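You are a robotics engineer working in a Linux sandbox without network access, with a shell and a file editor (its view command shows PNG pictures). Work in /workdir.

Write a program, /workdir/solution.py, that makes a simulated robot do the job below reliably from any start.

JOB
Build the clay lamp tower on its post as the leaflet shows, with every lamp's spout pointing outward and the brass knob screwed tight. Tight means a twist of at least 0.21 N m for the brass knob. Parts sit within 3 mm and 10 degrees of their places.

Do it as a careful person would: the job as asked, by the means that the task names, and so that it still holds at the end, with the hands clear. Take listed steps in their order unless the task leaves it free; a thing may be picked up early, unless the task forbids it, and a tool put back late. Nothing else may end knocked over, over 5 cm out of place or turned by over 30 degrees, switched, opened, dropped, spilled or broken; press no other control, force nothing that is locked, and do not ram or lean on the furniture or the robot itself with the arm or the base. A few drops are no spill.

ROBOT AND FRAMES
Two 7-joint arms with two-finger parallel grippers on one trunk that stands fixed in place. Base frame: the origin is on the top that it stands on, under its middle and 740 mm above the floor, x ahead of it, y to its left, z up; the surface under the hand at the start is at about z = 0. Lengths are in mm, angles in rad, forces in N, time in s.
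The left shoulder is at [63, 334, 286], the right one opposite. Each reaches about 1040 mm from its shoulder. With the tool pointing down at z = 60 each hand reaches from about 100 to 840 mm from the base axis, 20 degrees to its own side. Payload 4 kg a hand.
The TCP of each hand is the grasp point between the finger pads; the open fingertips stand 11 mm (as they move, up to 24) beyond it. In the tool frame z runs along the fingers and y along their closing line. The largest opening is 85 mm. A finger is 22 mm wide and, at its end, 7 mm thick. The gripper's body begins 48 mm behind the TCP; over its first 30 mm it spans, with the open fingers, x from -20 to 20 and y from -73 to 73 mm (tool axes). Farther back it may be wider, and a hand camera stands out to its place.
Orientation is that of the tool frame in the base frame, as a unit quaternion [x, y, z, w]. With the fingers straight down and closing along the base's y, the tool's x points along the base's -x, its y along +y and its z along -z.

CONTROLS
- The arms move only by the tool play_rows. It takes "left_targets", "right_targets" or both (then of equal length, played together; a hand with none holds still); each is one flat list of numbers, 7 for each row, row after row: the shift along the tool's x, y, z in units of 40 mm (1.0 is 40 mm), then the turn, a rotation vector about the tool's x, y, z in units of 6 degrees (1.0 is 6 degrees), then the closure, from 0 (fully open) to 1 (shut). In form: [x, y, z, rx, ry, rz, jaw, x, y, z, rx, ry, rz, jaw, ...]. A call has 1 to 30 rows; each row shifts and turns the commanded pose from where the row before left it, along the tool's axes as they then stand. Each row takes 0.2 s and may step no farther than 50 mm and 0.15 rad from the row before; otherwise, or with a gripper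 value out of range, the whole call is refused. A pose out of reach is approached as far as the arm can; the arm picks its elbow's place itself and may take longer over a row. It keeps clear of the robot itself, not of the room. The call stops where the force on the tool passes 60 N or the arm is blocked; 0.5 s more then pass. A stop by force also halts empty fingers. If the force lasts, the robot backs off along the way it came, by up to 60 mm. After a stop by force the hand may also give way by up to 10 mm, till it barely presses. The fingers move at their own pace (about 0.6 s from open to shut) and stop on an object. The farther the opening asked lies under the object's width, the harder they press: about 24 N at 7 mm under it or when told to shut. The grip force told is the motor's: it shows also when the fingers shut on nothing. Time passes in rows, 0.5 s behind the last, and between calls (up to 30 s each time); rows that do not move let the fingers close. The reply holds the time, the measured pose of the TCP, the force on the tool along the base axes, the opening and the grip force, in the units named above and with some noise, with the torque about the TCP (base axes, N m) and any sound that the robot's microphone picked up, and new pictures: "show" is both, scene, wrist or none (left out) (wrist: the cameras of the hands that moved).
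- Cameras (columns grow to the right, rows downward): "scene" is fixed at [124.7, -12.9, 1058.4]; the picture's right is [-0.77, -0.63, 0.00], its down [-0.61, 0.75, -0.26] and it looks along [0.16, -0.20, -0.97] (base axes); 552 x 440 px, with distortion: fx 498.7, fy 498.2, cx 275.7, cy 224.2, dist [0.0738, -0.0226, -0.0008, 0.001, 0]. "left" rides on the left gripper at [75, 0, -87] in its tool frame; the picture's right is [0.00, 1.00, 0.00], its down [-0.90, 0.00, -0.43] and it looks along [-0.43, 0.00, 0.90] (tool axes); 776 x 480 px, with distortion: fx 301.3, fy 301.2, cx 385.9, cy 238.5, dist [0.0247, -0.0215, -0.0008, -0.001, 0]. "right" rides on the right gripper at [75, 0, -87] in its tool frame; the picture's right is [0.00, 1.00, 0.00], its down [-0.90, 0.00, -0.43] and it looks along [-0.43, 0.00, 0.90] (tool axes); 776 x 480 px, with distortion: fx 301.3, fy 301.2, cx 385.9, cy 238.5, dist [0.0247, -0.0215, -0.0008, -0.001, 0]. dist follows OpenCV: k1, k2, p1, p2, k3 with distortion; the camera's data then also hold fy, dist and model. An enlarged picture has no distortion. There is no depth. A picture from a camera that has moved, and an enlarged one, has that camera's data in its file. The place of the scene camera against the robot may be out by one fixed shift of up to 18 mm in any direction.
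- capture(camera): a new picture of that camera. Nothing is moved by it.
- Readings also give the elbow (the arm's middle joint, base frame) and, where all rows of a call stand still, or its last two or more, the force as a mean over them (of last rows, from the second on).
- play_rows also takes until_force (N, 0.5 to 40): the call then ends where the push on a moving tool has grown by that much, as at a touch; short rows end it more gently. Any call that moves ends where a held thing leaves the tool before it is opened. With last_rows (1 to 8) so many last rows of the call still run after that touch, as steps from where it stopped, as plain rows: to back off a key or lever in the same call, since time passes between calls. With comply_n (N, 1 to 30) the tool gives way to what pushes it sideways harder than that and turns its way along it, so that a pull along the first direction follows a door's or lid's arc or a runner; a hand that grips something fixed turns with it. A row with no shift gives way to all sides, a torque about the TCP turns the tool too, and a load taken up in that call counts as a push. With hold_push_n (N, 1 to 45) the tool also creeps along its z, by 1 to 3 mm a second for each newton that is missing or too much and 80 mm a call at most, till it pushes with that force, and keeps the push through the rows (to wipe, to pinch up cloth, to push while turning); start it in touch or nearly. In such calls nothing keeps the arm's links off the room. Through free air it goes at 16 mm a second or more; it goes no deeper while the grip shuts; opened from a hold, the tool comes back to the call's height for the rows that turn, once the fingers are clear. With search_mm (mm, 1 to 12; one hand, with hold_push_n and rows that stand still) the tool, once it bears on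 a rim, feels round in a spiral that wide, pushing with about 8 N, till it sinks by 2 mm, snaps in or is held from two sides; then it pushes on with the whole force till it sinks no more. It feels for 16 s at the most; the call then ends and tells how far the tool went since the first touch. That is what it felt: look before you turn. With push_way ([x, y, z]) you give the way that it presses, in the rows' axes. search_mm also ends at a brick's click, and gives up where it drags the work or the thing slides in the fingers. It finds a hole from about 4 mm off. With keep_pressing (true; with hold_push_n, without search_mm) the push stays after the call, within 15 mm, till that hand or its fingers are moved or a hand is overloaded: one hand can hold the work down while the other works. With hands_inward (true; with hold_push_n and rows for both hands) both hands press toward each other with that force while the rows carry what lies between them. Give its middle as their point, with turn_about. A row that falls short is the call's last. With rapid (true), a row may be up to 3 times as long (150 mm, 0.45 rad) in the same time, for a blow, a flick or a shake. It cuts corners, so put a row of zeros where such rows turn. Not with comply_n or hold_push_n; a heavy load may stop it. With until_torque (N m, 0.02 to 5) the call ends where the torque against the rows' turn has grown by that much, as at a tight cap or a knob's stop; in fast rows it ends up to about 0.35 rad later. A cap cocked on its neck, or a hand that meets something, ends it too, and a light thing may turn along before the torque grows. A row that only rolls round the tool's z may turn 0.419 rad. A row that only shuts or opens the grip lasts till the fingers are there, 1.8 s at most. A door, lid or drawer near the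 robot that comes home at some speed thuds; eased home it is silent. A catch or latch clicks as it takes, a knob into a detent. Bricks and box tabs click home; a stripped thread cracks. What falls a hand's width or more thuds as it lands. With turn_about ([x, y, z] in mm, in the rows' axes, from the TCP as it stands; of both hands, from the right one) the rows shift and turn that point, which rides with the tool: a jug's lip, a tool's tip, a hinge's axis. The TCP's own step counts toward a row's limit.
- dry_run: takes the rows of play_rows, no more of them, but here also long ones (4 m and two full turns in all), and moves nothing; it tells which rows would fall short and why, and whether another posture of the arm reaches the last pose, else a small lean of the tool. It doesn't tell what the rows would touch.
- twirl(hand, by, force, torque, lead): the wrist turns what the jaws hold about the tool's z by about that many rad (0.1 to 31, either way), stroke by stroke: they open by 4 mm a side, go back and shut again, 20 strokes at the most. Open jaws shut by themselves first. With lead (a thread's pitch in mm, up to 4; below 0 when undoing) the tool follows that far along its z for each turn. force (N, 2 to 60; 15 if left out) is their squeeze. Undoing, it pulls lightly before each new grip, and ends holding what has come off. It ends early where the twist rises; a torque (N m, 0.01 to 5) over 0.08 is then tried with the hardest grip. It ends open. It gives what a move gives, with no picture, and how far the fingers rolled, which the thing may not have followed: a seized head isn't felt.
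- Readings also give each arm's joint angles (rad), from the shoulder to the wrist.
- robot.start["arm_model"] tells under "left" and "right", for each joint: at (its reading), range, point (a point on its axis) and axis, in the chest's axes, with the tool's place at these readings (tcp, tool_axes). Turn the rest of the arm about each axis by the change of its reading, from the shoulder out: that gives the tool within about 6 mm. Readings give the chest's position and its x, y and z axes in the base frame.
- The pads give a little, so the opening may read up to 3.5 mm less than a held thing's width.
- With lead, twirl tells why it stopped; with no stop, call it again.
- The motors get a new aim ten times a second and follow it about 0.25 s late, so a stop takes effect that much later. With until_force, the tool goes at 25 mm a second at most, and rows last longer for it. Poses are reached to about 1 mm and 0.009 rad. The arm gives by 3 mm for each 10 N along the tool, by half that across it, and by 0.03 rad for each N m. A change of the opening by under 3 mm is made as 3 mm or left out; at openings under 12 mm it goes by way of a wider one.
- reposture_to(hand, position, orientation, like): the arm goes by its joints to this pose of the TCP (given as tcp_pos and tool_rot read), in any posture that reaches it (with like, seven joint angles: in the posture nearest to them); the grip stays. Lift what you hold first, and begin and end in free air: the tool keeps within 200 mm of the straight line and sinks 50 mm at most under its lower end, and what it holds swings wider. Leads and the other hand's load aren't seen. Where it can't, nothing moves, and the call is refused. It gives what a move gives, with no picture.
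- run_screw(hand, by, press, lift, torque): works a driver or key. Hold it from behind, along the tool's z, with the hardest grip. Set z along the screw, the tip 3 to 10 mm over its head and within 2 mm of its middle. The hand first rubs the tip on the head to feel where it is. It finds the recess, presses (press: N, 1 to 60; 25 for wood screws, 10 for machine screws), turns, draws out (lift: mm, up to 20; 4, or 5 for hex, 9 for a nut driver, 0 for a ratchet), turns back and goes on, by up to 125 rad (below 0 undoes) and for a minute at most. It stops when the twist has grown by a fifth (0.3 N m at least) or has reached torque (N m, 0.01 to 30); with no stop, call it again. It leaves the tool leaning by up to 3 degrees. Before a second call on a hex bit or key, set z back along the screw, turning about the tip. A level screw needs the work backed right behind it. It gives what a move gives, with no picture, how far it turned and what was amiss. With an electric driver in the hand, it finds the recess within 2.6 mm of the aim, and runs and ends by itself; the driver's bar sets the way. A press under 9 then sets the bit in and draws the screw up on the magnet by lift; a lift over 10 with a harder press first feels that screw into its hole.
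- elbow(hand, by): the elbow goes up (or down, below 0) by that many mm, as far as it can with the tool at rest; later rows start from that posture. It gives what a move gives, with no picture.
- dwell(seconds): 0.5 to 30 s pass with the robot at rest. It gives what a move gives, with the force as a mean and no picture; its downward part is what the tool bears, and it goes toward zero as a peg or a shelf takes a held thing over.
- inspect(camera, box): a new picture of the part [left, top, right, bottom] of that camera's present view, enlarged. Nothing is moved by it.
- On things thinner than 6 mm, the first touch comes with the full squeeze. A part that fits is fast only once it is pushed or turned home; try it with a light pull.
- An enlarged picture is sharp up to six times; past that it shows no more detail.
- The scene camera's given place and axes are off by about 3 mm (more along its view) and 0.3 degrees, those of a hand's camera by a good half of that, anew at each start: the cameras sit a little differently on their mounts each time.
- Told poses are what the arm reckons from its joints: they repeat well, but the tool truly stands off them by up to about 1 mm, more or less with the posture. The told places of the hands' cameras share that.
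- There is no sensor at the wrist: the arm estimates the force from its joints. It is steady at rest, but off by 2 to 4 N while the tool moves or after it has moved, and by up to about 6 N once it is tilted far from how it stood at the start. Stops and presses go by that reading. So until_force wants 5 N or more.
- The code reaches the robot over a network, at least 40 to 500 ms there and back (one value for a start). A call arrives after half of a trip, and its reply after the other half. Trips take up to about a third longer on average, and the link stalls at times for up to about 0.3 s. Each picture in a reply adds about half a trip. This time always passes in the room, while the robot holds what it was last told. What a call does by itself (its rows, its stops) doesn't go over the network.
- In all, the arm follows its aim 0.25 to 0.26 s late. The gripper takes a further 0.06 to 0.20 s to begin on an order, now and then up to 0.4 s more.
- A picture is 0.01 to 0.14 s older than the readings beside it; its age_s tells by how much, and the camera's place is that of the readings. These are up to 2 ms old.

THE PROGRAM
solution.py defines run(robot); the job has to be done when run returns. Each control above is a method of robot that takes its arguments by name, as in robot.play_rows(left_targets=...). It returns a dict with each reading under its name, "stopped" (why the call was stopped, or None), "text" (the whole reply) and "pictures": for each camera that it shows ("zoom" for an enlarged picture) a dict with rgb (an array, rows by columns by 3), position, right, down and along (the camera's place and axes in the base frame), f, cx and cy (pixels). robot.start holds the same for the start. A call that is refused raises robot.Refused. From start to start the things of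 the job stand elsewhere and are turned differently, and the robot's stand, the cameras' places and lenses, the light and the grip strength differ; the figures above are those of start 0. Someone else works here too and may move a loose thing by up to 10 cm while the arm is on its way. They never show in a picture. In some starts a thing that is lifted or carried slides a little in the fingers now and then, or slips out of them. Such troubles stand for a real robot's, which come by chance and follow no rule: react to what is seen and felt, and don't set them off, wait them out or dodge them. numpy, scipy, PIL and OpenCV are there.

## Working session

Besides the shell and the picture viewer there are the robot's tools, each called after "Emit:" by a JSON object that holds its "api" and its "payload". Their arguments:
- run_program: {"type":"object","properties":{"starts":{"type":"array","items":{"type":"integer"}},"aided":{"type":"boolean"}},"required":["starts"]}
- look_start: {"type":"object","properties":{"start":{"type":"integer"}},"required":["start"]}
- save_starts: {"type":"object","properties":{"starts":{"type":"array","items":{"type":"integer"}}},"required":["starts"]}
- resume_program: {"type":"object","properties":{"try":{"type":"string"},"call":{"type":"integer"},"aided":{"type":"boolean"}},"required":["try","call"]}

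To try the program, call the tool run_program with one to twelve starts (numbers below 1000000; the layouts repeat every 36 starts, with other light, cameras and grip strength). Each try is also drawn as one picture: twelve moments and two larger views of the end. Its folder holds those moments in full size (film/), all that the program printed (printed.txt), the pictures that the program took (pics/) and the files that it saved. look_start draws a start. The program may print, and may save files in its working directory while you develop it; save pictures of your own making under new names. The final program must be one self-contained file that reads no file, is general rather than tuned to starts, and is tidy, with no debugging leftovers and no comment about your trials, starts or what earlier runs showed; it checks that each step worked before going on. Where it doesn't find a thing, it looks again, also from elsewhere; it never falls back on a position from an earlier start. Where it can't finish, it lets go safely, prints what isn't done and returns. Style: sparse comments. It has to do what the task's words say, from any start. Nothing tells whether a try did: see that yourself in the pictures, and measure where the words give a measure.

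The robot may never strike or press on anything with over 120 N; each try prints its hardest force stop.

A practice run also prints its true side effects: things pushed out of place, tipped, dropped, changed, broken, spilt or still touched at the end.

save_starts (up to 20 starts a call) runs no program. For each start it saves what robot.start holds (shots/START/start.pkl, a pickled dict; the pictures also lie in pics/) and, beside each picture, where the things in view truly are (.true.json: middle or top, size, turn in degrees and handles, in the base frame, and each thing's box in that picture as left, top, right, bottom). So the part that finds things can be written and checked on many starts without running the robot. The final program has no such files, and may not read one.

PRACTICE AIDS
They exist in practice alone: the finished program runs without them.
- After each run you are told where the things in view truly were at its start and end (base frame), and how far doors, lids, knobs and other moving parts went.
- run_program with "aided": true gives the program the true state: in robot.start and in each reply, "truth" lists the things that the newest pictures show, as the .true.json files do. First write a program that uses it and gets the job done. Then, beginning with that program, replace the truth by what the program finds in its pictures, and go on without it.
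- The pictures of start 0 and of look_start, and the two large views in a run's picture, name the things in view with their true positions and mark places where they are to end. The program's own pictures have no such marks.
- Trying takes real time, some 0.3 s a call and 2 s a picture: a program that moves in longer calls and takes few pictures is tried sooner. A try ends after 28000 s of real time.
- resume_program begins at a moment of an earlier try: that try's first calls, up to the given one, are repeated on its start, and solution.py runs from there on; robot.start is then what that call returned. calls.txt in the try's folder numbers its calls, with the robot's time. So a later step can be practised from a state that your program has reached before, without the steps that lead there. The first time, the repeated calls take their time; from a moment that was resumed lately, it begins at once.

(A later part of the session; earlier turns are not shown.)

```bash
cd /workdir && ls && cat build.sh && wc -l src/* && cat src/05_dev.py src/10_geom.py src/15_parts.py
```

```text
__pycache__
build.sh
dev
mont.py
my
pics
rect.py
runs
shots
solution.py
src
start0
tab.py
#!/bin/sh
cd /workdir
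parts="src/15_parts.py src/30_vision.py src/20_arm.py src/35_table.py src/40_plan.py src/50_job.py"
if [ "$1" = final ]; then cat src/10_geom.py $parts | grep -v '# dev$' > solution.py
else cat src/10_geom.py src/05_dev.py $parts $1 > solution.py; fi
python3 -m py_compile solution.py && wc -l solution.py
   61 src/05_dev.py
   77 src/10_geom.py
   78 src/15_parts.py
  144 src/20_arm.py
  177 src/30_vision.py
  127 src/35_table.py
  165 src/40_plan.py
  396 src/50_job.py
 1225 total
import time, pickle, sys, os
_log = open("log.txt", "w", buffering=1)
_state = {"time": 0.0, "truth": {}, "n": 0, "t0": time.time()}
np.set_printoptions(precision=1, suppress=True, linewidth=200)
_names = {'foot': 'lamp tower foot', 'red lamp': 'red oil lamp', 'yellow lamp': 'yellow oil lamp'}
def note(*a):
    print("%5.0f" % _state["time"], *a, file=_log)
class _Watch:
    def __init__(s, robot): s._r, s.start, s.Refused = robot, robot.start, robot.Refused; s._see(robot.start)
    def _see(s, r):
        _state["time"] = r.get("time", _state["time"])
        if r.get("truth") and r.get("pictures"): _state["truth"] = r["truth"]; _state.setdefault("all", []).extend(r["truth"])
    def __getattr__(s, name):
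        def call(**kw):
            r = getattr(s._r, name)(**kw); _state["n"] += 1; s._see(r); return r
        return call
def watch(robot): return _Watch(robot)
def _mid(kind, P):
    c = kind.middle[0] + ([4, 0, 0] if 'lamp' in kind.name else 0)
    if kind is FOOT: c = np.array([0, 0, 96.5])
    return P[:3, :3] @ c + P[:3, 3]
def _err(thing, truth):
    k, P = thing.kind, thing.pose
    c = [t for t in truth if t["name"] == _names.get(k.name, k.name)]
    if not c: return "at %s tilt %.0f" % (thing.middle, np.degrees(tilt(P))), 0
    t = min(c[::-1], key=lambda t: np.linalg.norm(_mid(k, P) - t["centre"])); e = _mid(k, P) - t["centre"]
    yaw = np.degrees(np.arctan2(P[1, 0], P[0, 0])) + (90 if 'lamp' in k.name else 0)
    dy = wrap(yaw - t['yaw'], np.degrees(k.period)) if k.period and t['tilt'] < 10 else 0
    tt = min(t['tilt'], 180 - t['tilt']) if 'bead' in k.name else t['tilt']; mt = np.degrees(tilt(P))
    if 'bead' in k.name: mt = min(mt, 180 - mt)
    return "err %s tilt %.0f/%d dyaw %.1f" % (e, mt, tt, dy), np.linalg.norm(e) > 4.5 or abs(mt - tt) > 8 or abs(dy) > 6
def _overlay(v, thing, shown, size=300):
    gap, valid, rim, normal, scale = [a[0] for a in v.gaps(thing.kind, thing.pose[None], shown, 3)]
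    px, _ = v.project(rim); c = (px.min(0) + px.max(0)) / 2; k = size / 2 / (np.ptp(px, axis=0).max() * 0.62)
    im = cv2.warpAffine(np.clip(v.rgb[:, :, ::-1], 0, 255).astype('u1'), np.array([[k, 0, size / 2 - k * c[0]], [0, k, size / 2 - k * c[1]]]), (size, size))
    e, _ = v.project(rim + normal * gap[:, None])
    for a, b, ok in zip((px - c) * k + size / 2, (e - c) * k + size / 2, valid):
        a, b = tuple(np.round(a).astype(int).tolist()), tuple(np.round(b).astype(int).tolist())
        if ok: cv2.line(im, a, b, (255, 0, 0), 1)
        cv2.circle(im, a, 1, (0, 255, 0) if ok else (255, 0, 255), -1)
    return im
def check(job, what, thing, misfit, seen, views):
    tag = "%04d_%s_%s" % (_state["n"], what.split()[0], thing.kind.name.replace(" ", ""))
    note("  ", what, thing.kind.name, "m%.2f n%d" % (misfit, seen), _err(thing, _state["truth"])[0], "#%d" % _state["n"])
    cv2.imwrite("o_" + tag + ".jpg", np.hstack([_overlay(v, thing, s) for v, s in job.table.sights(thing, views)]))
def report(job, views):
    note("survey:", len(job.table.things), "things; offsets", *[a.camera.offset for a in job.arms], "real %.0f" % (time.time() - _state["t0"]))
    for th in job.table.things:
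        s, bad = _err(th, _state.get("all", [])[-200:])
        if bad and th.kind is not POST: note("   off:", th.kind.name, th.middle, s)
    H = stamp(job.table.ground, job.table.pieces())
    cv2.imwrite("o_%04d_map.jpg" % _state["n"], cv2.applyColorMap((np.sqrt(np.minimum(H, 300) / 300) * 255).astype('u1'), cv2.COLORMAP_TURBO)[::-1, ::-1])
def change(a, b, axes):
    return (b[:3, 3] - a[:3, 3]) @ axes, np.degrees(turn_of(b[:3, :3] @ a[:3, :3].T)) @ axes
def describe(thing, grip):
    T = thing.pose @ grip
    return "tilt %.0f lean %.0f az %.0f z %.0f | world slant %.0f toward %.0f" % (np.degrees(tilt(thing.pose)), np.degrees(np.arctan2(grip[2, 0], -grip[2, 2])), np.degrees(np.arctan2(grip[0, 1], -grip[1, 1])), grip[2, 3], np.degrees(np.arccos(min(1, -T[2, 2]))), np.degrees(np.arctan2(T[0, 1], -T[1, 1])))
def post_truth(job, view):
    t = [t for t in _state["all"] if "foot" in t["name"]][-1]
    pickle.dump(dict(rgb=view.rgb.astype('u1'), frame=view.frame, focal=view.focal, centre=view.centre, yaw=t["yaw"], at=job.top.pose), open("post_%04d.pkl" % _state["n"], "wb"))
    return rad(t["yaw"])
"""Builds the clay lamp tower: beads, tiers and lamps in the leaflet's order, then the brass knob."""
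import cv2
import numpy as np
from scipy.spatial.transform import Rotation

rad = np.radians
UP = np.array([0.0, 0.0, 1.0])


class Trouble(Exception):
    """A step did not work."""


# ---------------------------------------------------------------- poses

def unit(v):
    return v / np.maximum(np.linalg.norm(v, axis=-1, keepdims=True), 1e-9)


def turn(vector):
    vector = np.asarray(vector, float)
    return Rotation.from_rotvec(vector.reshape(-1, 3)).as_matrix().reshape(vector.shape + (3,))


def turn_of(matrix):
    return Rotation.from_matrix(matrix.reshape(-1, 3, 3)).as_rotvec().reshape(matrix.shape[:-1])


def spin(angle):
    return turn(np.multiply.outer(angle, UP))


def pose(position=(0, 0, 0), axes=np.eye(3)):
    position = np.asarray(position, float)
    out = np.zeros(np.broadcast_shapes(position.shape[:-1], axes.shape[:-2]) + (4, 4))
    out[..., :3, :3], out[..., :3, 3], out[..., 3, 3] = axes, position, 1
    return out


def apply(frame, points):
    return points @ np.swapaxes(frame[..., :3, :3], -1, -2) + frame[..., None, :3, 3]


def shifted(frame, by):
    out = np.array(frame)
    out[..., :3, 3] += by
    return out


def heading(frame):
    return np.arctan2(frame[..., 1, 0] - frame[..., 0, 1], frame[..., 0, 0] + frame[..., 1, 1])


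def tilt(frame):
    return np.arccos(np.clip(frame[..., 2, 2], -1, 1))


def wrap(angle, period=2 * np.pi):
    return (angle + period / 2) % period - period / 2


def apart(a, b):
    return np.linalg.norm(a[..., :3, 3] - b[..., :3, 3], axis=-1)


def tool_axes(toward, lean=0.0):
    """Fingers down with the camera on the side `toward`; a positive lean points them that way."""
    return spin(toward) @ turn(np.multiply.outer(lean, [0, -1, 0])) @ np.diag([1.0, -1.0, -1.0])


def between(a, b, count):
    """`count` poses on the straight way from a (left out) to b."""
    share = np.linspace(0, 1, count + 1)[1:, None]
    a, b = a[..., None, :, :], b[..., None, :, :]
    vector = turn_of(np.swapaxes(a[..., :3, :3], -1, -2) @ b[..., :3, :3])
    return pose(a[..., :3, 3] + share * (b[..., :3, 3] - a[..., :3, 3]), a[..., :3, :3] @ turn(share * vector))



# ---------------------------------------------------------------- parts

def ring_of(count):
    angle = np.arange(count) * 2 * np.pi / count
    return np.column_stack([np.cos(angle), np.sin(angle)])


def solid(*circles):
    """A convex piece: the hull of up to four level circles (z, radius[, x, y])."""
    circles = [(tuple(circle) + (0, 0))[:4] for circle in (circles * 4)[:4]]
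    return np.concatenate([np.column_stack([np.reshape(r, (-1, 1)) * ring_of(36) + [x, y], np.full(36, z)]) for z, r, x, y in circles])


class Kind:
    """A kind of part. Its frame stands under its middle; a lamp's spout points along x."""

    def __init__(self, name, colour, pieces, width=0.0, band=(0, 0), period=0.0, rests=(0,)):
        self.name, self.colour, self.pieces = name, colour, np.array(pieces)
        self.width, self.band, self.period, self.rests = width, band, period, rad(rests)
        self.height = self.pieces[..., 2].max()
        self.middle = np.array([[0, 0, self.height / 2]])
        self.flip = pose([0, 0, self.height], turn([np.pi, 0, 0])) if "bead" in name else None

    def plain(self, frame):
        """Of the poses that look alike, the one with the top up and, for a round part, y level."""
        if self.flip is not None and frame[2, 2] < 0:
            frame = frame @ self.flip
        if not self.period and tilt(frame) > 0.02:
            frame = frame @ pose(axes=spin(np.arctan2(-frame[2, 1], -frame[2, 0])))
        return frame


class Thing:
    """A part on the table, in a hand or on the tower."""

    def __init__(self, kind, frame):
        self.kind, self.pose, self.placed, self.views = kind, frame, False, []

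    @property
    def pieces(self):
        return apply(self.pose, self.kind.pieces)

    @property
    def middle(self):
        return apply(self.pose, self.kind.middle)[0]


def bead(name, height):
    piece = solid((0, 13.7), (8, 20), (height - 8, 20), (height, 13.7))
    return Kind(name, "clay", [piece], 40, (8, height - 8), rests=(0, 45, 90))


def tier(name, seats):
    hub = solid((0, 18), (29, 18), (32, 15))
    rings = [solid((0, 20, *seat), (RING_TOP, 20, *seat)) for seat in seats]
    arms = [solid(*[(z, 8, *end) for z in (0, RING_TOP) for end in (seat, -seat)]) for seat in seats[:2]]
    kind = Kind(name, "clay", [hub] + rings + arms, 36, (11, 29), np.pi / 2)
    kind.seats = seats
    return kind


def lamp(name, colour):
    rim = np.interp(np.abs(wrap(np.arange(36), 36)), range(7), [31.8, 29.5, 26.5, 25.3, 24.6, 24.2, 24])
    pieces = [solid((7, 17), (14, 23), (25, rim)), solid((0, 9), (2.5, 11), (7, 11))]
    return Kind(name, colour, pieces, 48, (14, 25), 2 * np.pi, rests=(0, 50, 180))


RING_TOP, PEG, STUD_TIP, POST_TOP, BOARD = 9.0, 7.0, 193.0, 170.0, 12.0
POST = Kind("post", "clay", [solid((40, 6.4), (POST_TOP, 6.4), (STUD_TIP, 3))])
FOOT = Kind("foot", "clay", [solid((0, 75), (12, 75), (23, 57)), solid((23, 57), (40, 20))])
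SHORT_BEAD, TALL_BEAD = bead("short bead", 28), bead("tall bead", 46)
WIDE_TIER, NARROW_TIER = tier("wide tier", 76 * ring_of(4)), tier("narrow tier", 57 * ring_of(8)[1::2])
RED_LAMP, YELLOW_LAMP = lamp("red lamp", "red"), lamp("yellow lamp", "gold")
KNOB = Kind("brass knob", "gold", [solid((0, 13), (2, 15), (15, 15), (21, 8)), solid((21, 8), (28, 9), (42, 0.8))],
            30, (2, 15), rests=(0, 90, 115))
STEPS = [SHORT_BEAD, WIDE_TIER] + [RED_LAMP] * 4 + [TALL_BEAD, NARROW_TIER] + [YELLOW_LAMP] * 4 + [KNOB]
```

```bash
cd /workdir && cat src/30_vision.py src/20_arm.py
```

```text
# ---------------------------------------------------------------- pictures

WAYS = ring_of(32).astype(np.float32)
FREE = np.array([0.01, 0.01, 0.01, 2, 2, 2])
ROUGH = np.array([1, 1, 1, 200, 200, 200])
UPRIGHT = np.array([0.01, 0.01, 0.01, 1e9, 1e9, 2])


def ramp(value, low, high):
    return np.clip((value - low) / (high - low), 0, 1)


def sample(image, pixels):
    flat = pixels.reshape(-1, pixels.shape[-2], 2).astype(np.float32)
    parts = [cv2.remap(image, flat[i:i + 30000], None, cv2.INTER_LINEAR, borderValue=(np.nan,) * 4)
             for i in range(0, len(flat), 30000)]
    return np.concatenate(parts).reshape(pixels.shape[:-1] + image.shape[2:])


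def lens_of(picture):
    return np.array([picture["f"], picture.get("fy", picture["f"])]), np.array([picture["cx"], picture["cy"]])


def frame_of(picture):
    axes = np.column_stack([picture[name] for name in ("right", "down", "along")])
    return pose(picture["position"], Rotation.from_matrix(axes).as_matrix())


def straightened(picture):
    (fx, fy), (cx, cy) = lens_of(picture)
    lens = np.array([[fx, 0, cx], [0, fy, cy], [0, 0, 1]])
    return cv2.undistort(picture["rgb"].astype(np.float32), lens, np.array(picture.get("dist", np.zeros(5)), float))


class Camera:
    """A hand camera. Its white comes from the table, its true place on the mount from the open fingertips."""

    def __init__(self, pictures):
        self.focal, self.centre = lens_of(pictures[0])
        images = np.array([straightened(picture) for picture in pictures])
        self.size = np.array(images.shape[2:0:-1])
        logs = np.log(images[:, :int(self.centre[1]):4, ::4].reshape(-1, 3) + 6)
        self.white = np.median(logs[(np.ptp(logs, axis=1) < 0.33) & (logs[:, 1] > np.median(logs[:, 1]) - 0.3)], axis=0)
        (left, row_a), (right, row_b) = (self.fingertip(images.max(0).mean(2), side) for side in (-1, 1))
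        ahead = 123.7 * (1 - 0.6825 / (right - left))
        self.offset = np.array([(left + right) / 2 * (ahead - 123.7), 17.3 - (row_a + row_b) / 2 * (116.8 - ahead), ahead])

    def fingertip(self, grey, side):
        def edge(profile):
            drop = np.maximum(-np.diff(profile), 0)
            peak = np.argmax(drop[3:-6] > 0.45 * drop.max()) + 3
            near = peak + drop[peak:peak + 3].argmax() + np.arange(-3, 4)
            return np.average(near + 0.5, weights=drop[near] ** 2 + 1e-6)

        column, row = (self.centre + self.focal * [side * 0.395, 0.15]).round().astype(int)
        top = row - 16 + edge(grey[row - 16:row + 20, column - 2:column + 3].mean(1))
        column, row = ([self.centre[0], top] + self.focal * [side * 0.345, 0.11]).round().astype(int)
        columns = column + side * np.arange(-16, 20)
        inner = columns[0] + side * edge(grey[row - 3:row + 4, columns].mean(0))
        return ([inner, top] - self.centre) / self.focal


class View:
    """A picture sorted by colour, with its camera's pose."""

    def __init__(self, camera, picture):
        self.rgb, self.frame = straightened(picture), frame_of(picture) @ pose(camera.offset)
        self.focal, self.centre = lens_of(picture)
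        red, green, blue = np.moveaxis(np.log(cv2.GaussianBlur(self.rgb, (0, 0), 0.8) + 6) - camera.white, 2, 0)
        hue, depth = np.degrees(np.arctan2(green - blue, red - green)), np.hypot(red - green, green - blue)
        black = ((depth < 0.3) & (red < -0.4)) | (red < -2.1)
        black[:max(0, int(self.centre[1] + 0.045 * self.focal[1]))] = False
        black = cv2.morphologyEx(black.astype(np.uint8), cv2.MORPH_OPEN, np.ones((5, 5)))
        self.hidden = cv2.dilate(black | (self.rgb.max(2) == 0), np.ones((3, 3))) > 0
        colours = {"red": ramp(depth, 0.35, 0.55) * ramp(hue, 18, 10) * (hue > -50),
                   "clay": ramp(depth, 0.33, 0.53) * ramp(hue, 10, 18) * ramp(hue, 48, 40),
                   "gold": ramp(depth, 0.42, 0.62) * ramp(hue, 52, 62) * (hue < 110),
                   "wood": (depth > 0.15) & (depth < 0.5) & (hue > 35) & (hue < 80),
                   "table": (depth < 0.2) & (red > -0.9)}
        self.tint = np.where((depth < 0.17) & (red > -0.6) & ~self.hidden, green - blue, np.float32(np.nan))
        self.colours = {name: cv2.morphologyEx(share.astype(np.float32), cv2.MORPH_CLOSE, np.ones((3, 3)))
                        for name, share in colours.items()}

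    def project(self, points):
        local = ((points - self.frame[:3, 3]) @ self.frame[:3, :3]).astype(np.float32)
        depth = np.maximum(local[..., 2], 1)
        return (local[..., :2] / depth[..., None] * self.focal + self.centre).astype(np.float32), depth

    def cover(self, pieces):
        mask = np.zeros(self.hidden.shape, np.uint8)
        for piece in pieces:
            pixels, depth = self.project(piece)
            if depth.min() > 20:
                cv2.fillConvexPoly(mask, cv2.convexHull(pixels.round().astype(np.int32)), 1)
        margin = 2 * int(1 + self.focal[0] / 250) + 1
        return cv2.dilate(mask, np.ones((margin, margin))) > 0

    def showing(self, colour, covered=()):
        """The share of that colour in each pixel; unknown behind the hand and the given pieces."""
        return np.where(self.hidden | self.cover(covered), np.float32(np.nan), self.colours[colour])

    def outline(self, kind, poses):
        """For each pose, piece and way in the picture: the outermost point, and whether no other piece covers it."""
        points = apply(poses[:, None], kind.pieces)
        extent = self.project(points)[0] @ WAYS.T
        rim = np.take_along_axis(points, extent.argmax(2)[..., None], 2)
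        beyond = (self.project(rim)[0] + 2.5 * WAYS) @ WAYS.T
        return rim, ~(beyond[:, :, :, None] <= extent.max(2)[:, None, None]).all(-1).any(-1)

    def gaps(self, kind, poses, shown, reach):
        """How far (mm) the colour's edge lies outside the outline, with the points and their outward ways."""
        rim, bare = self.outline(kind, poses)
        pixels, depth = self.project(rim)
        scale = depth / self.focal[0]
        steps = np.maximum(reach / scale, 2.5)[..., None] * np.linspace(-1, 1, 16, dtype=np.float32)
        share = sample(shown, pixels[..., None, :] + steps[..., None] * WAYS[:, None])
        index = np.cumsum(np.nan_to_num(share - 0.5) - 1e-4, -1).argmax(-1)[..., None]
        inner, outer = (np.take_along_axis(share, np.minimum(index + i, 15), -1)[..., 0] for i in (0, 1))
        found = np.take_along_axis(steps, index, -1)[..., 0]
        found += (steps[..., 1] - steps[..., 0]) * np.clip((inner - 0.5) / np.maximum(inner - outer, 0.01), 0, 1)
        valid = bare & np.isfinite(found + share[..., 7] + share[..., 8])
        if reach <= 4:
            across = np.nan_to_num(found)[..., None] + np.linspace(-2.5, 2.5, 9, dtype=np.float32)
            rgb = sample(self.rgb, pixels[..., None, :] + across[..., None] * WAYS[:, None])
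            inner, outer = rgb[..., :1, :], rgb[..., -1:, :]
            way = inner - outer
            way -= 0.7 * unit(outer) * (way * unit(outer)).sum(-1, keepdims=True)
            blend = np.clip(((rgb - outer) * way).sum(-1) / (((inner - outer) * way).sum(-1) + 1), 0, 1)
            found = found + np.nan_to_num(blend.sum(-1) - 4.5) * 0.625
        normal = WAYS @ self.frame[:3, :2].T - (((pixels - self.centre) / self.focal) * WAYS).sum(-1)[..., None] * self.frame[:3, 2]
        stretch = np.linalg.norm(normal, axis=-1)
        flat = lambda a: a.reshape((len(poses), -1) + a.shape[3:])
        return [flat(a) for a in (np.where(valid, found * scale / stretch, 0), valid, rim, normal / stretch[..., None], scale)]


def fit(kind, poses, sights, stiffness=FREE, reaches=(12, 10, 8, 6, 4, 3), axes=np.eye(3)):
    """Moves a batch of poses until their outlines lie on the edges seen; `stiffness` holds them along `axes`.

    Gives the poses, their mean misfit in mm and how many outline points were seen."""
    poses, moved = np.array(poses).reshape(-1, 4, 4), 0
    basis = np.kron(np.eye(2), axes)
    hold = basis @ np.diag(stiffness) @ basis.T
    for reach in reaches:
        gap, valid, rim, normal, scale = (np.concatenate(a, 1) for a in zip(*[view.gaps(kind, poses, shown, reach) for view, shown in sights]))
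        middle = apply(poses, kind.middle)
        slope = np.concatenate([normal, np.cross(rim - middle, normal)], -1)
        weight = valid / (1 + (3 * gap / reach) ** 2) / (0.3 + scale ** 2)
        weighted = np.swapaxes(slope * weight[..., None], 1, 2)
        step = np.linalg.solve(weighted @ slope + hold, weighted @ gap[..., None] - hold @ (moved + np.zeros((len(poses), 6, 1))))
        moved, step = moved + step, step[..., 0]
        poses[:, :3, :3] = turn(step[:, 3:]) @ poses[:, :3, :3]
        poses[:, :3, 3] = middle[:, 0] + step[:, :3] - poses[:, :3, :3] @ kind.middle[0]
    left = np.minimum(np.abs(gap - (slope @ step[..., None])[..., 0]) + 3 * (np.abs(gap) > 0.9 * np.maximum(reach, 2.5 * scale)), 3)
    weight = valid / (0.3 + scale ** 2)
    return poses, ((left * weight).sum(1) + 3) / (weight.sum(1) + 1), valid.sum(1)


def best_of(poses, misfit, seen):
    best = misfit.argmin()
    return poses[best], misfit[best], seen[best]


def locate(kind, middle, bearing, sights):
    """The way in which the part most likely rests with its middle near a point: pose, misfit, points seen."""
    turns = pose(axes=spin(np.arange(18) * np.pi / 9 if kind.period > np.pi else np.zeros(1)))
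    found = []
    for lean in (None, *kind.rests):
        stiffness = UPRIGHT if lean is None else FREE
        axes = spin(np.arange(12) * np.pi / 6 if lean else np.array([bearing])) @ turn([0, lean or 0, 0])
        poses, misfit, _ = fit(kind, pose(middle - axes @ kind.middle[0], axes), sights, np.maximum(stiffness, FREE * ROUGH), (14, 12, 8, 6))
        poses = poses[misfit.argsort()[:2], None] @ turns
        frame, misfit, seen = best_of(*fit(kind, poses, sights, stiffness, (8, 6, 4, 4, 3, 3)))
        found.append((misfit * (1 if lean is None else 1.2) + (0 if lean is None else 0.05), frame, seen))
    misfit, frame, seen = min(found, key=lambda entry: entry[0])
    return kind.plain(frame), misfit, seen

# ---------------------------------------------------------------- arms

WRIST = 310.0
FULL_OPENING = 85.0


class Arm:
    """One arm: its kinematics, its commanded pose and its latest readings."""

    def __init__(self, robot, hand):
        self.robot, self.hand, self.side = robot, hand, 1 if hand == "left" else -1
        model, chest = robot.start["arm_model"][hand], np.array(robot.start["chest position"])
        self.rest, self.limits = np.array(model["at"]), np.array(model["range"])
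        self.points, self.axes = np.array(model["point"]) + chest, unit(np.array(model["axis"]))
        self.tool = pose(model["tcp"] + chest, Rotation.from_matrix(np.array(model["tool_axes"]).T).as_matrix())
        self.skew = np.cross(self.axes[:, None, :], -np.eye(3))
        self.base = self.points[0, :2]
        self.read(robot.start)
        self.aim, self.jaw = self.at, FULL_OPENING
        self.mount = np.linalg.inv(self.at) @ frame_of(robot.start["pictures"][hand])
        self.camera = self.held = self.grip = None

    def read(self, reply):
        value = lambda name: np.array(reply[f"{self.hand}_{name}"], float)
        self.at = pose(value("tcp_pos"), Rotation.from_quat(value("tool_rot")).as_matrix())
        self.joints, self.force, self.torque = value("joint angles"), value("wrist_force"), value("torque")
        self.opening, self.squeeze = float(value("opening")), float(value("finger_force"))
        if getattr(self, "held", None):
            self.held.pose = self.at @ self.grip
        return reply

    def forward(self, joints):
        """Tool poses, joint axes and joint points for a batch of joint angles."""
        angle = (joints - self.rest)[:, :, None, None]
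        turns = np.eye(3) + np.sin(angle) * self.skew + (1 - np.cos(angle)) * (self.skew @ self.skew)
        links = pose(self.points - (turns @ self.points[:, :, None])[..., 0], turns)
        for i in range(1, 7):
            links[:, i] = links[:, i - 1] @ links[:, i]
        axes = (links[..., :3, :3] @ self.axes[:, :, None])[..., 0]
        points = (links[..., :3, :3] @ self.points[:, :, None])[..., 0] + links[..., :3, 3]
        return links[:, 6] @ self.tool, axes, points

    def follow(self, joints, paths):
        """Joint angles, joint points and misses along a batch of paths, by least joint motion."""
        joints = np.broadcast_to(joints, (len(paths), 7))
        tool, axes, points = self.forward(joints)
        angles, places, misses = [], [], []
        for goal in np.swapaxes(paths, 0, 1):
            for _ in range(2):
                jacobian = np.concatenate([np.cross(axes, tool[:, None, :3, 3] - points) / 1000, axes], 2)
                twist = np.cross(tool[:, :3, :3], goal[:, :3, :3], axis=1).sum(2) / 2
                error = np.concatenate([(goal[:, :3, 3] - tool[:, :3, 3]) / 1000, twist], 1)
                normal = np.swapaxes(jacobian, 1, 2) @ jacobian + 1e-5 * np.eye(6)
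                joints = joints + np.clip((jacobian @ np.linalg.solve(normal, error[..., None]))[..., 0], -0.4, 0.4)
                tool, axes, points = self.forward(joints)
            angles.append(joints)
            places.append(points)
            misses.append(apart(tool, goal))
        return np.stack(angles, 1), np.stack(places, 1), np.stack(misses, 1)

    def swing(self, a, b, long_way, count):
        """A way through free air: the wrist goes round the arm's base while the tool turns about the vertical."""
        share = np.linspace(0, 1, count + 1)[1:]
        ends = [f[..., :2, 3] - WRIST * f[..., :2, 2] - self.base for f in (a, b)]
        reach = [np.linalg.norm(e, axis=-1)[..., None] for e in ends]
        bearing = [np.arctan2(e[..., 1], e[..., 0])[..., None] for e in ends]
        roll = heading(b[..., :3, :3] @ np.swapaxes(a[..., :3, :3], -1, -2))
        unrolled = pose(b[..., :3, 3], spin(-roll) @ b[..., :3, :3])
        roll = roll - 2 * np.pi * np.sign(roll) * long_way
        path = between(a, unrolled, count)
        path[..., :3, :3] = spin(roll[..., None] * share) @ path[..., :3, :3]
        radius, angle = (v[0] + share * (v[1] - v[0]) for v in (reach, bearing))
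        wrist = self.base + radius[..., None] * np.stack([np.cos(angle), np.sin(angle)], -1)
        path[..., :2, 3] = wrist + WRIST * path[..., :2, 2]
        return path

    def rows(self, path):
        path = np.concatenate([self.aim[None], path])
        steps = np.linalg.inv(path[:-1]) @ path[1:]
        closure = np.full(len(steps), np.clip(1 - self.jaw / FULL_OPENING, 0, 1))
        return np.column_stack([steps[:, :3, 3] / 40, turn_of(steps[:, :3, :3]) / rad(6), closure])

    def paced(self, path, step):
        """The path cut into rows of at most `step` mm and a safe turn."""
        path = np.concatenate([self.aim[None], np.reshape(path, (-1, 4, 4))])
        turns = np.linalg.norm(turn_of(np.swapaxes(path[:-1, :3, :3], 1, 2) @ path[1:, :3, :3]), axis=1)
        length = np.r_[0, np.cumsum(np.maximum(apart(path[:-1], path[1:]) / step, turns / 0.14) + 1e-6)]
        marks = np.interp(np.linspace(0, length[-1], int(length[-1]) + 2)[1:], length, np.arange(len(path)))
        index = np.minimum(marks.astype(int), len(path) - 2)
        a, b, share = path[index], path[index + 1], (marks - index)[:, None]
        vector = turn_of(np.swapaxes(a[:, :3, :3], 1, 2) @ b[:, :3, :3])
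        return pose(a[:, :3, 3] + share * (b[:, :3, 3] - a[:, :3, 3]), a[:, :3, :3] @ turn(share * vector))

    def play(self, path, **options):
        """Plays one row for each pose of the path; tells whether all of them ran."""
        for first in range(0, len(path), 30):
            part = path[first:first + 30]
            reply = self.read(self.robot.play_rows(**{f"{self.hand}_targets": self.rows(part).ravel().tolist()}, **options))
            if reply["stopped"]:
                note("   stopped:", reply["stopped"], self.at[:3, 3], self.force, self.opening)  # dev
                self.aim = self.at
                return False
            self.aim = part[-1]
        return True

    def move(self, path, step=40.0, **options):
        """Follows the path from where the tool really is, which makes up for what it fell short before."""
        self.aim = self.at
        rows = self.paced(path, step)
        return self.play(rows if options else np.concatenate([rows, rows[-1:]]), **options)

    def go(self, path, step=40.0):
        if not self.move(path, step) or apart(self.at, self.aim) > 6:
            raise Trouble(f"the {self.hand} arm did not get where it was sent")

    def rise(self, height):
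        if self.at[2, 3] < height - 3:
            self.go(shifted(self.at, UP * (height - self.at[2, 3])), 25)

    def set_jaw(self, opening):
        if opening != self.jaw:
            self.jaw = opening
            self.play(self.aim[None])

    def can_follow(self, path):
        self.aim = self.at
        path = path[np.unique(np.linspace(0, len(path) - 1, 30).round().astype(int))]
        return "would fall short" not in self.robot.dry_run(**{f"{self.hand}_targets": self.rows(path).ravel().tolist()})["text"]

    def picture(self):
        return self.robot.capture(camera=self.hand)["pictures"][self.hand]

    def view(self, thing=None):
        """A whole picture, or an enlarged one of a thing."""
        if thing is None:
            return View(self.camera, self.picture())
        local = apply(np.linalg.inv(self.at @ self.mount), thing.pieces.reshape(-1, 3))
        pixels = local[:, :2] / np.maximum(local[:, 2:], 20) * self.camera.focal + self.camera.centre
        size, margin = self.camera.size, 14 * self.camera.focal / max(local[:, 2].mean(), 20)
        half = size / 2 * np.clip(((np.ptp(pixels, axis=0) + 2 * margin) / size).max(), 0.25, 1)
        middle = np.clip((pixels.min(0) + pixels.max(0)) / 2, half, size - half)
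        box = np.r_[middle - half, middle + half].round().astype(int).tolist()
        return View(self.camera, self.robot.inspect(camera=self.hand, box=box)["pictures"]["zoom"])
```

```bash
cd /workdir && cat src/35_table.py src/40_plan.py
```

```text
# ---------------------------------------------------------------- the table

CELL, CORNER = 2.0, np.array([-200.0, -900.0])
CELLS = np.stack(np.meshgrid(np.arange(550), np.arange(900), indexing="ij"), -1) * CELL + CORNER
CLUTTER, LEAFLET, LEAFLET_SLOPE, FENCE, WALL = 100.0, 275.0, 1.65, 245.0, 1500.0


def cells(points):
    index = np.clip((points[..., :2] - CORNER) / CELL + 0.5, 0, np.array(CELLS.shape[:2]) - 1).astype(np.int32)
    return index[..., 0], index[..., 1]


def disc(radius):
    return cv2.getStructuringElement(cv2.MORPH_ELLIPSE, (2 * round(radius / CELL) + 1,) * 2)


def stamp(heights, pieces):
    """The height map raised to the tops of convex pieces."""
    drawn = np.zeros(CELLS.shape[:2], np.float32)
    for piece in sorted(pieces, key=lambda piece: piece[:, 2].max()):
        cv2.fillConvexPoly(drawn, cv2.convexHull(np.column_stack(cells(piece)[::-1])), float(piece[:, 2].max()))
    return np.maximum(heights, drawn)


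def mosaic(sights, height):
    """The mean of what the views show on a level plane; 0 where none does."""
    plane = np.dstack([CELLS, np.full(CELLS.shape[:2], height)])
    layers = np.array([sample(shown, view.project(plane)[0]) for view, shown in sights])
    return np.nansum(layers, 0) / np.maximum(np.isfinite(layers).sum(0), 1, dtype=np.float32)


def patches(mask, close, least):
    """The cell centres of each connected patch that covers at least so many square mm."""
    mask = cv2.morphologyEx(cv2.morphologyEx(mask.astype(np.uint8), cv2.MORPH_OPEN, disc(6)), cv2.MORPH_CLOSE, disc(close))
    count, labels, stats, _ = cv2.connectedComponentsWithStats(mask)
    return [CELLS[labels == i].astype(np.float32) for i in range(1, count) if stats[i, 4] * CELL ** 2 > least]


def spots(kind, seen, count):
    """Where the part's footprint matches the mosaic best: point and heading."""
    bearings = np.arange(0, kind.period, rad(7.5)) if 0 < kind.period < np.pi else [0.0]
    half, scores = int(np.abs(kind.pieces[..., :2]).max() * 1.1 / CELL) + 12, []
    for bearing in bearings:
        inside = (stamp(0, apply(pose([*CELLS[half, half], 1], spin(bearing)), kind.pieces)) > 0)[:2 * half + 1, :2 * half + 1]
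        inside = inside.astype(np.float32)
        around = cv2.dilate(inside, disc(16)) - cv2.dilate(inside, disc(6))
        scores.append(cv2.filter2D(seen, -1, inside / inside.sum() - around / around.sum()))
    score, found = np.max(scores, 0), []
    while len(found) < count and score.max() > 0.25:
        cell = np.unravel_index(score.argmax(), score.shape)
        found.append((CELLS[cell], bearings[np.argmax([layer[cell] for layer in scores])]))
        cv2.circle(score, (int(cell[1]), int(cell[0])), int(30 / CELL), 0, -1)
    return found


class Table:
    """What stands where."""

    def __init__(self):
        self.things = []
        self.level = self.ground = np.zeros(CELLS.shape[:2], np.float32)

    def all(self, kind):
        return [thing for thing in self.things if thing.kind is kind]

    def pieces(self, without=None):
        return [piece for thing in self.things if thing is not without for piece in thing.pieces]

    def sights(self, thing, views):
        """The thing's colour in each view, unknown where something nearer or of the same colour is."""
        others = [(other.kind.colour == thing.kind.colour, piece) for other in self.things if other is not thing for piece in other.pieces]
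        range_of = lambda view, point: np.linalg.norm(point - view.frame[:3, 3])
        return [(view, view.showing(thing.kind.colour, [piece for alike, piece in others if alike or
                                                        range_of(view, piece.mean(0)) < range_of(view, thing.middle)]))
                for view in views]

    def find(self, views):
        """Looks for all the parts that are not accounted for."""
        for group in ([FOOT], [WIDE_TIER, NARROW_TIER], [SHORT_BEAD, TALL_BEAD], [RED_LAMP], [YELLOW_LAMP, KNOB]):
            missing = {kind: max(STEPS.count(kind), 1) - len(self.all(kind)) for kind in group}
            if not any(missing.values()):
                continue
            known = [piece for thing in self.things if thing.kind.colour == group[0].colour for piece in thing.pieces]
            sights = [(view, view.showing(group[0].colour, known)) for view in views]
            seen, found = mosaic(sights, 20), []
            for kind in (kind for kind in group if missing[kind]):
                for point, bearing in spots(kind, seen, sum(missing.values()) + 2):
                    near = sorted(sights, key=lambda sight: -self.how_well(sight, np.r_[point, 20]))[:4]
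                    frame, misfit, count = locate(kind, np.r_[point, 8 + kind.height / 2], bearing, near)
                    thing = Thing(kind, frame)
                    note("   cand", kind.name, thing.middle, round(np.degrees(tilt(frame))), round(misfit, 2), count)  # dev
                    if misfit < 1.7 and count >= 24 and -15 < thing.pieces[..., 2].min() < 30:
                        found.append((misfit, thing))
            for _, thing in sorted(found, key=lambda entry: entry[0]):
                if missing[thing.kind] and all(np.linalg.norm(other.middle - thing.middle) > 28 for other in self.things):
                    missing[thing.kind] -= 1
                    self.things += [thing] + [Thing(POST, thing.pose)] * (thing.kind is FOOT)
                    self.things[-1].placed = thing.placed = thing.kind is FOOT

    @staticmethod
    def how_well(sight, point):
        view, shown = sight
        around = point + 20 * np.column_stack([ring_of(8), np.zeros(8)])
        return np.isfinite(sample(shown, view.project(around)[0])).mean() - np.linalg.norm(point - view.frame[:3, 3]) / 1000

    def chart(self, views):
        """Maps the boards, the leaflet and whatever else is not bare table, and fences off the room beyond."""
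        covers = [view.cover(self.pieces()) for view in views]
        plane = lambda image, height: mosaic([(view, np.where(view.hidden, np.float32(np.nan), image(view, cover)))
                                              for view, cover in zip(views, covers)], height)
        boards = [cv2.minAreaRect(patch) for patch in patches(plane(lambda v, c: v.colours["wood"], BOARD) > 0.5, 12, 20000)]
        self.level = stamp(0, [np.column_stack([cv2.boxPoints(box), np.full(4, BOARD)]) for box in boards if max(box[1]) < 330])
        bare = plane(lambda v, c: np.maximum(np.maximum(v.colours["table"], v.colours["wood"]), c), 4) > 0.25
        self.ground = np.maximum(self.level, CLUTTER * cv2.morphologyEx((~bare).astype(np.float32), cv2.MORPH_OPEN, disc(10)))
        leaflet = np.zeros(CELLS.shape[:2], bool)
        tint, near = mosaic([(view, view.tint) for view in views], 0), cv2.dilate(self.level, disc(110)) > 0
        paper = tint < np.median(tint[near & (self.level == 0)]) - 0.04
        for patch in patches(paper & (CELLS[..., 0] > np.median(CELLS[near, 0])), 16, 15000):
            leaflet[cells(patch)] = near[cells(patch)].any()
        behind = np.maximum.accumulate(leaflet, 0)
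        self.ground = np.maximum(self.ground, np.minimum(behind * (10 + behind.cumsum(0) * CELL * LEAFLET_SLOPE), LEAFLET)).astype(np.float32)
        if self.level.any():
            low, high = CELLS[self.level > 0].min(0), CELLS[self.level > 0].max(0)
            beside = (np.abs(CELLS[..., 1] - (low[1] + high[1]) / 2) > (high[1] - low[1]) / 2 + FENCE) & (CELLS[..., 0] > 170)
            self.ground[beside | (CELLS[..., 0] > high[0] + FENCE)] = WALL


# ---------------------------------------------------------------- planning

HOVER, PLAY = 262.0, 14.0
AZIMUTHS = np.arange(24) * np.pi / 12
LEANS = rad([-65, -50, -35, -18, 0, 18, 35, 48, 56, 63, 71, 80, 90])


def fingertip(opening):
    """How far the fingertips stand beyond the TCP."""
    return np.sqrt(57.15 ** 2 - (opening / 2 - 5) ** 2) - 32.9


def boxes(step, *spans):
    """Points on the faces of boxes (x, y, z ranges), mirrored in y."""
    points = []
    for span in spans:
        grid = np.stack(np.meshgrid(*[np.linspace(a, b, int(np.ceil((b - a) / step)) + 1) for a, b in span]), -1).reshape(-1, 3)
        points.append(grid[((grid == grid.min(0)) | (grid == grid.max(0))).any(1)])
    points = np.concatenate(points)
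    return np.concatenate([points, points[points[:, 1] > 0] * [1, -1, 1]]).astype(np.float32)


def hand_shape(width):
    """Points on the fingers and on the rest of the hand, as it opens round a part of that width."""
    half, tip = width / 2, fingertip(width)
    out = half + PLAY / 2
    fingers = boxes(5, ((-7.5, 7.5), (half, out + 7), (tip - 1, tip)), ((-11, 11), (half, out + 7), (tip - 38, tip - 3)),
                    ((-8, 8), (out + 7, out + 14), (tip - 42, tip - 7)))
    body = boxes(13, ((-18, 18), (half, out + 33), (-55, tip - 43)), ((-20, 20), (0, 62 + out / 3.3), (-98, -48)),
                 ((-55, -32), (0, 22), (-122, -85)), ((-37, 97), (0, 21), (-117, -100)), ((63, 97), (0, 21), (-100, -84)),
                 ((35, 80), (0, 47), (-175, -133)))
    tube = [np.column_stack([(38 if z > -160 else 47) * ring_of(20), np.full(20, z)]) for z in np.arange(-100, -340, -15)]
    return fingers, np.concatenate([body] + tube).astype(np.float32)


def grips_of(kind):
    """Tool poses in the part's frame (by azimuth, lean and place on the pads) and what speaks against each."""
    low, high = kind.band
    azimuth, lean, height, depth = (grid.reshape(len(AZIMUTHS), len(LEANS), -1) for grid in np.meshgrid(
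        AZIMUTHS, LEANS, np.linspace(max(low + 3, high - 14), high + 2, 5), [8.0, 12.0, 18.0], indexing="ij"))
    axes, tip = tool_axes(azimuth, lean), fingertip(kind.width)
    tools = pose(height[..., None] * UP - axes[..., 2] * (tip - depth)[..., None], axes)
    band = apply(np.linalg.inv(tools), np.outer(np.arange(low, high + 0.1, 0.5), UP))
    touch = ((np.abs(band[..., 0]) < 9.5) & (np.abs(band[..., 2] - tip + 18) < 16)).sum(-1) / 2
    cost = np.where(touch < 5, np.inf, 0.25 * np.maximum(12 - touch, 0)) + 0.06 * np.maximum(13 - depth, 0)
    if kind.period > np.pi:
        askew = np.abs(wrap(azimuth, np.pi))
        cost += np.where(askew > rad(50), np.inf, askew ** 2)
    elif kind.period:
        cost[apply(tools, np.concatenate(hand_shape(kind.width))[::3])[..., 2].min(-1) < RING_TOP + 2.5] = np.inf
    return tools, cost


class Room:
    """The space that one arm may use."""

    def __init__(self, table, arm, other, without=None):
        columns = [solid((0, 50), (WALL, 50))] + [solid((0, 50, *a.base), (335, 50, *a.base)) for a in (arm, other)]
        elbow, wrist = other.forward(other.joints[None])[2][0, [3, 5], :2]
        columns += [solid((WALL, 60, *other.base), (WALL, 60, *elbow)), solid((WALL, 60, *elbow), (WALL, 60, *wrist)),
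                    solid((WALL, 110, *wrist), (WALL, 110, *other.at[:2, 3]))]
        heights = stamp(table.ground, table.pieces(without) + columns)
        self.maps = {distance: cv2.dilate(heights, disc(distance)) for distance in (2, 6, 8, 16)}
        self.maps[45] = cv2.dilate(cv2.dilate(self.maps[16], disc(15)), disc(14))

    def above(self, points, *distances):
        index = cells(points)
        return [(points[..., 2] - self.maps[distance][index]).min(-1) for distance in distances]

    def crowding(self, tools, shape):
        """For each tool pose: 0 with room to spare, more where it is tight, infinite where the hand would touch."""
        cost = np.zeros(len(tools))
        for first in range(0, len(tools), 1000):
            part = tools[first:first + 1000].astype(np.float32)
            (fingers, wider), (body, widest) = self.above(apply(part, shape[0]), 2, 6), self.above(apply(part, shape[1]), 8, 16)
            cost[first:first + 1000] = np.where((fingers < 1.8) | (body < 4), np.inf, ramp(wider, 4.5, 1.5) + ramp(widest, 14, 2))
        return cost

    def clear(self, path, joint_points, shape):
        forearm = joint_points[:, [3]] + np.linspace(0, 1, 8)[:, None] * (joint_points[:, [5]] - joint_points[:, [3]])
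        dense = np.concatenate([between(path[:-1], path[1:], 3).reshape(-1, 4, 4), path[:1]])
        return self.above(forearm, 45)[0].min() > 50 and np.isfinite(self.crowding(dense, shape)).all()


def hovering(tools):
    return shifted(tools, np.maximum(HOVER - tools[..., 2, 3], 0)[..., None] * UP)


def awkward(arm, tools):
    """A quick guess at how badly the poses suit the arm."""
    wrist = tools[..., :3, 3] - WRIST * tools[..., :3, 2] - arm.points[1]
    facing = (unit(tools[..., :2, 0] + tools[..., :2, 2]) * unit(wrist[..., :2])).sum(-1)
    far = np.maximum(np.linalg.norm(wrist, axis=-1), np.linalg.norm(wrist + (hovering(tools) - tools)[..., :3, 3], axis=-1))
    near = np.linalg.norm(wrist, axis=-1)
    return np.where((near < 250) | (far > 728), np.inf, 0.35 * (1 - facing) + ramp(near, 330, 250) + ramp(far, 640, 730))


def strain(arm, joints, paths):
    """Plays the paths through: their cost, the joint angles and the joints' places."""
    angles, places, misses = arm.follow(joints, paths)
    margin = np.minimum(angles - arm.limits[:, 0], arm.limits[:, 1] - angles)
    cost = 3 * np.maximum(0.3 - margin.min(1), 0).sum(-1) + 0.06 * np.abs(np.diff(angles, axis=1)).sum((1, 2))
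    cost += ramp(np.abs(angles[..., 5]).min(1), 0.3, 0.05)
    return np.where((margin[:, 1:].min((1, 2)) < 0.03) | (misses.max(1) > 3), np.inf, cost), angles, places


class Routes:
    """For each goal the better of the two ways round: up, across, and straight down onto it."""

    ACROSS, DOWN = 18, 4

    def __init__(self, arm, joints, starts, goals):
        starts, over = np.broadcast_to(hovering(starts), goals.shape), hovering(goals)
        paths = np.concatenate([np.concatenate([starts[:, None], arm.swing(starts, over, long_way, self.ACROSS - 1),
                                                between(over, goals, self.DOWN)], 1) for long_way in (0, 1)])
        cost, angles, places = strain(arm, np.tile(np.broadcast_to(joints, (len(goals), 7)), (2, 1)), paths)
        best = cost.reshape(2, -1).argmin(0) * len(goals) + np.arange(len(goals))
        self.cost, self.paths, self.places, self.joints = cost[best], paths[best], places[best], angles[best, self.ACROSS - 1]

    def clear(self, index, room, shape):
        return room.clear(self.paths[index], self.places[index], shape)


def slant(tools):
    """The cost of a hand that does not point straight down, and above all of fingers that do not close level."""
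    return np.where(tools[..., 2, 2] > 0.05, np.inf, 0.8 * (1 + tools[..., 2, 2]) + 3 * tools[..., 2, 1] ** 2)


def plan_fetch(arms, rooms, thing, targets, active):
    """The best arm, grip and way over the part, such that it can then be brought to one of the targets."""
    shape, (grips, cost) = hand_shape(thing.kind.width), grips_of(thing.kind)
    picks = thing.pose @ grips
    places = targets[:, None, None, None] @ grips
    options = []
    for arm, room in zip(arms, rooms):
        at_pick = cost + slant(picks) + awkward(arm, picks)
        at_pick[np.isfinite(at_pick)] += room.crowding(picks[np.isfinite(at_pick)], shape)
        total = at_pick + slant(places) + awkward(arm, places)
        total[np.isfinite(total)] += room.crowding(places[np.isfinite(total)], shape)
        best = np.argsort(total.min(-1), axis=None)[:160]
        index = np.unravel_index(best[np.isfinite(total.min(-1).flat[best])], total.shape[:-1])
        index += (total.argmin(-1)[index],)
        if len(index[0]):
            there = Routes(arm, arm.joints, arm.at, picks[index[1:]])
            onward = Routes(arm, there.joints, picks[index[1:]], places[index])
            total = total[index] + there.cost + onward.cost + 0.3 * (arm is not active)
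            options += [(total[i], arm, room, there, onward, i, grips[index[1:]][i]) for i in np.flatnonzero(np.isfinite(total))]
    for total, arm, room, there, onward, i, grip in sorted(options, key=lambda option: option[0])[:60]:
        if there.clear(i, room, shape) and onward.clear(i, room, shape) and arm.can_follow(there.paths[i]):
            return total, arm, grip, there.paths[i, :Routes.ACROSS]


def plan_reach(arm, room, goals, width):
    """The best of the tool poses and the way to over it."""
    shape = hand_shape(width)
    cost = slant(goals) + awkward(arm, goals) + room.crowding(goals, shape)
    index = np.argsort(cost)[:min(60, np.isfinite(cost).sum())]
    if len(index):
        routes = Routes(arm, arm.joints, arm.at, goals[index])
        cost = cost[index] + routes.cost
        for i in np.argsort(cost)[:min(20, np.isfinite(cost).sum())]:
            if routes.clear(i, room, shape) and arm.can_follow(routes.paths[i]):
                return index[i], routes.paths[i, :Routes.ACROSS]
```

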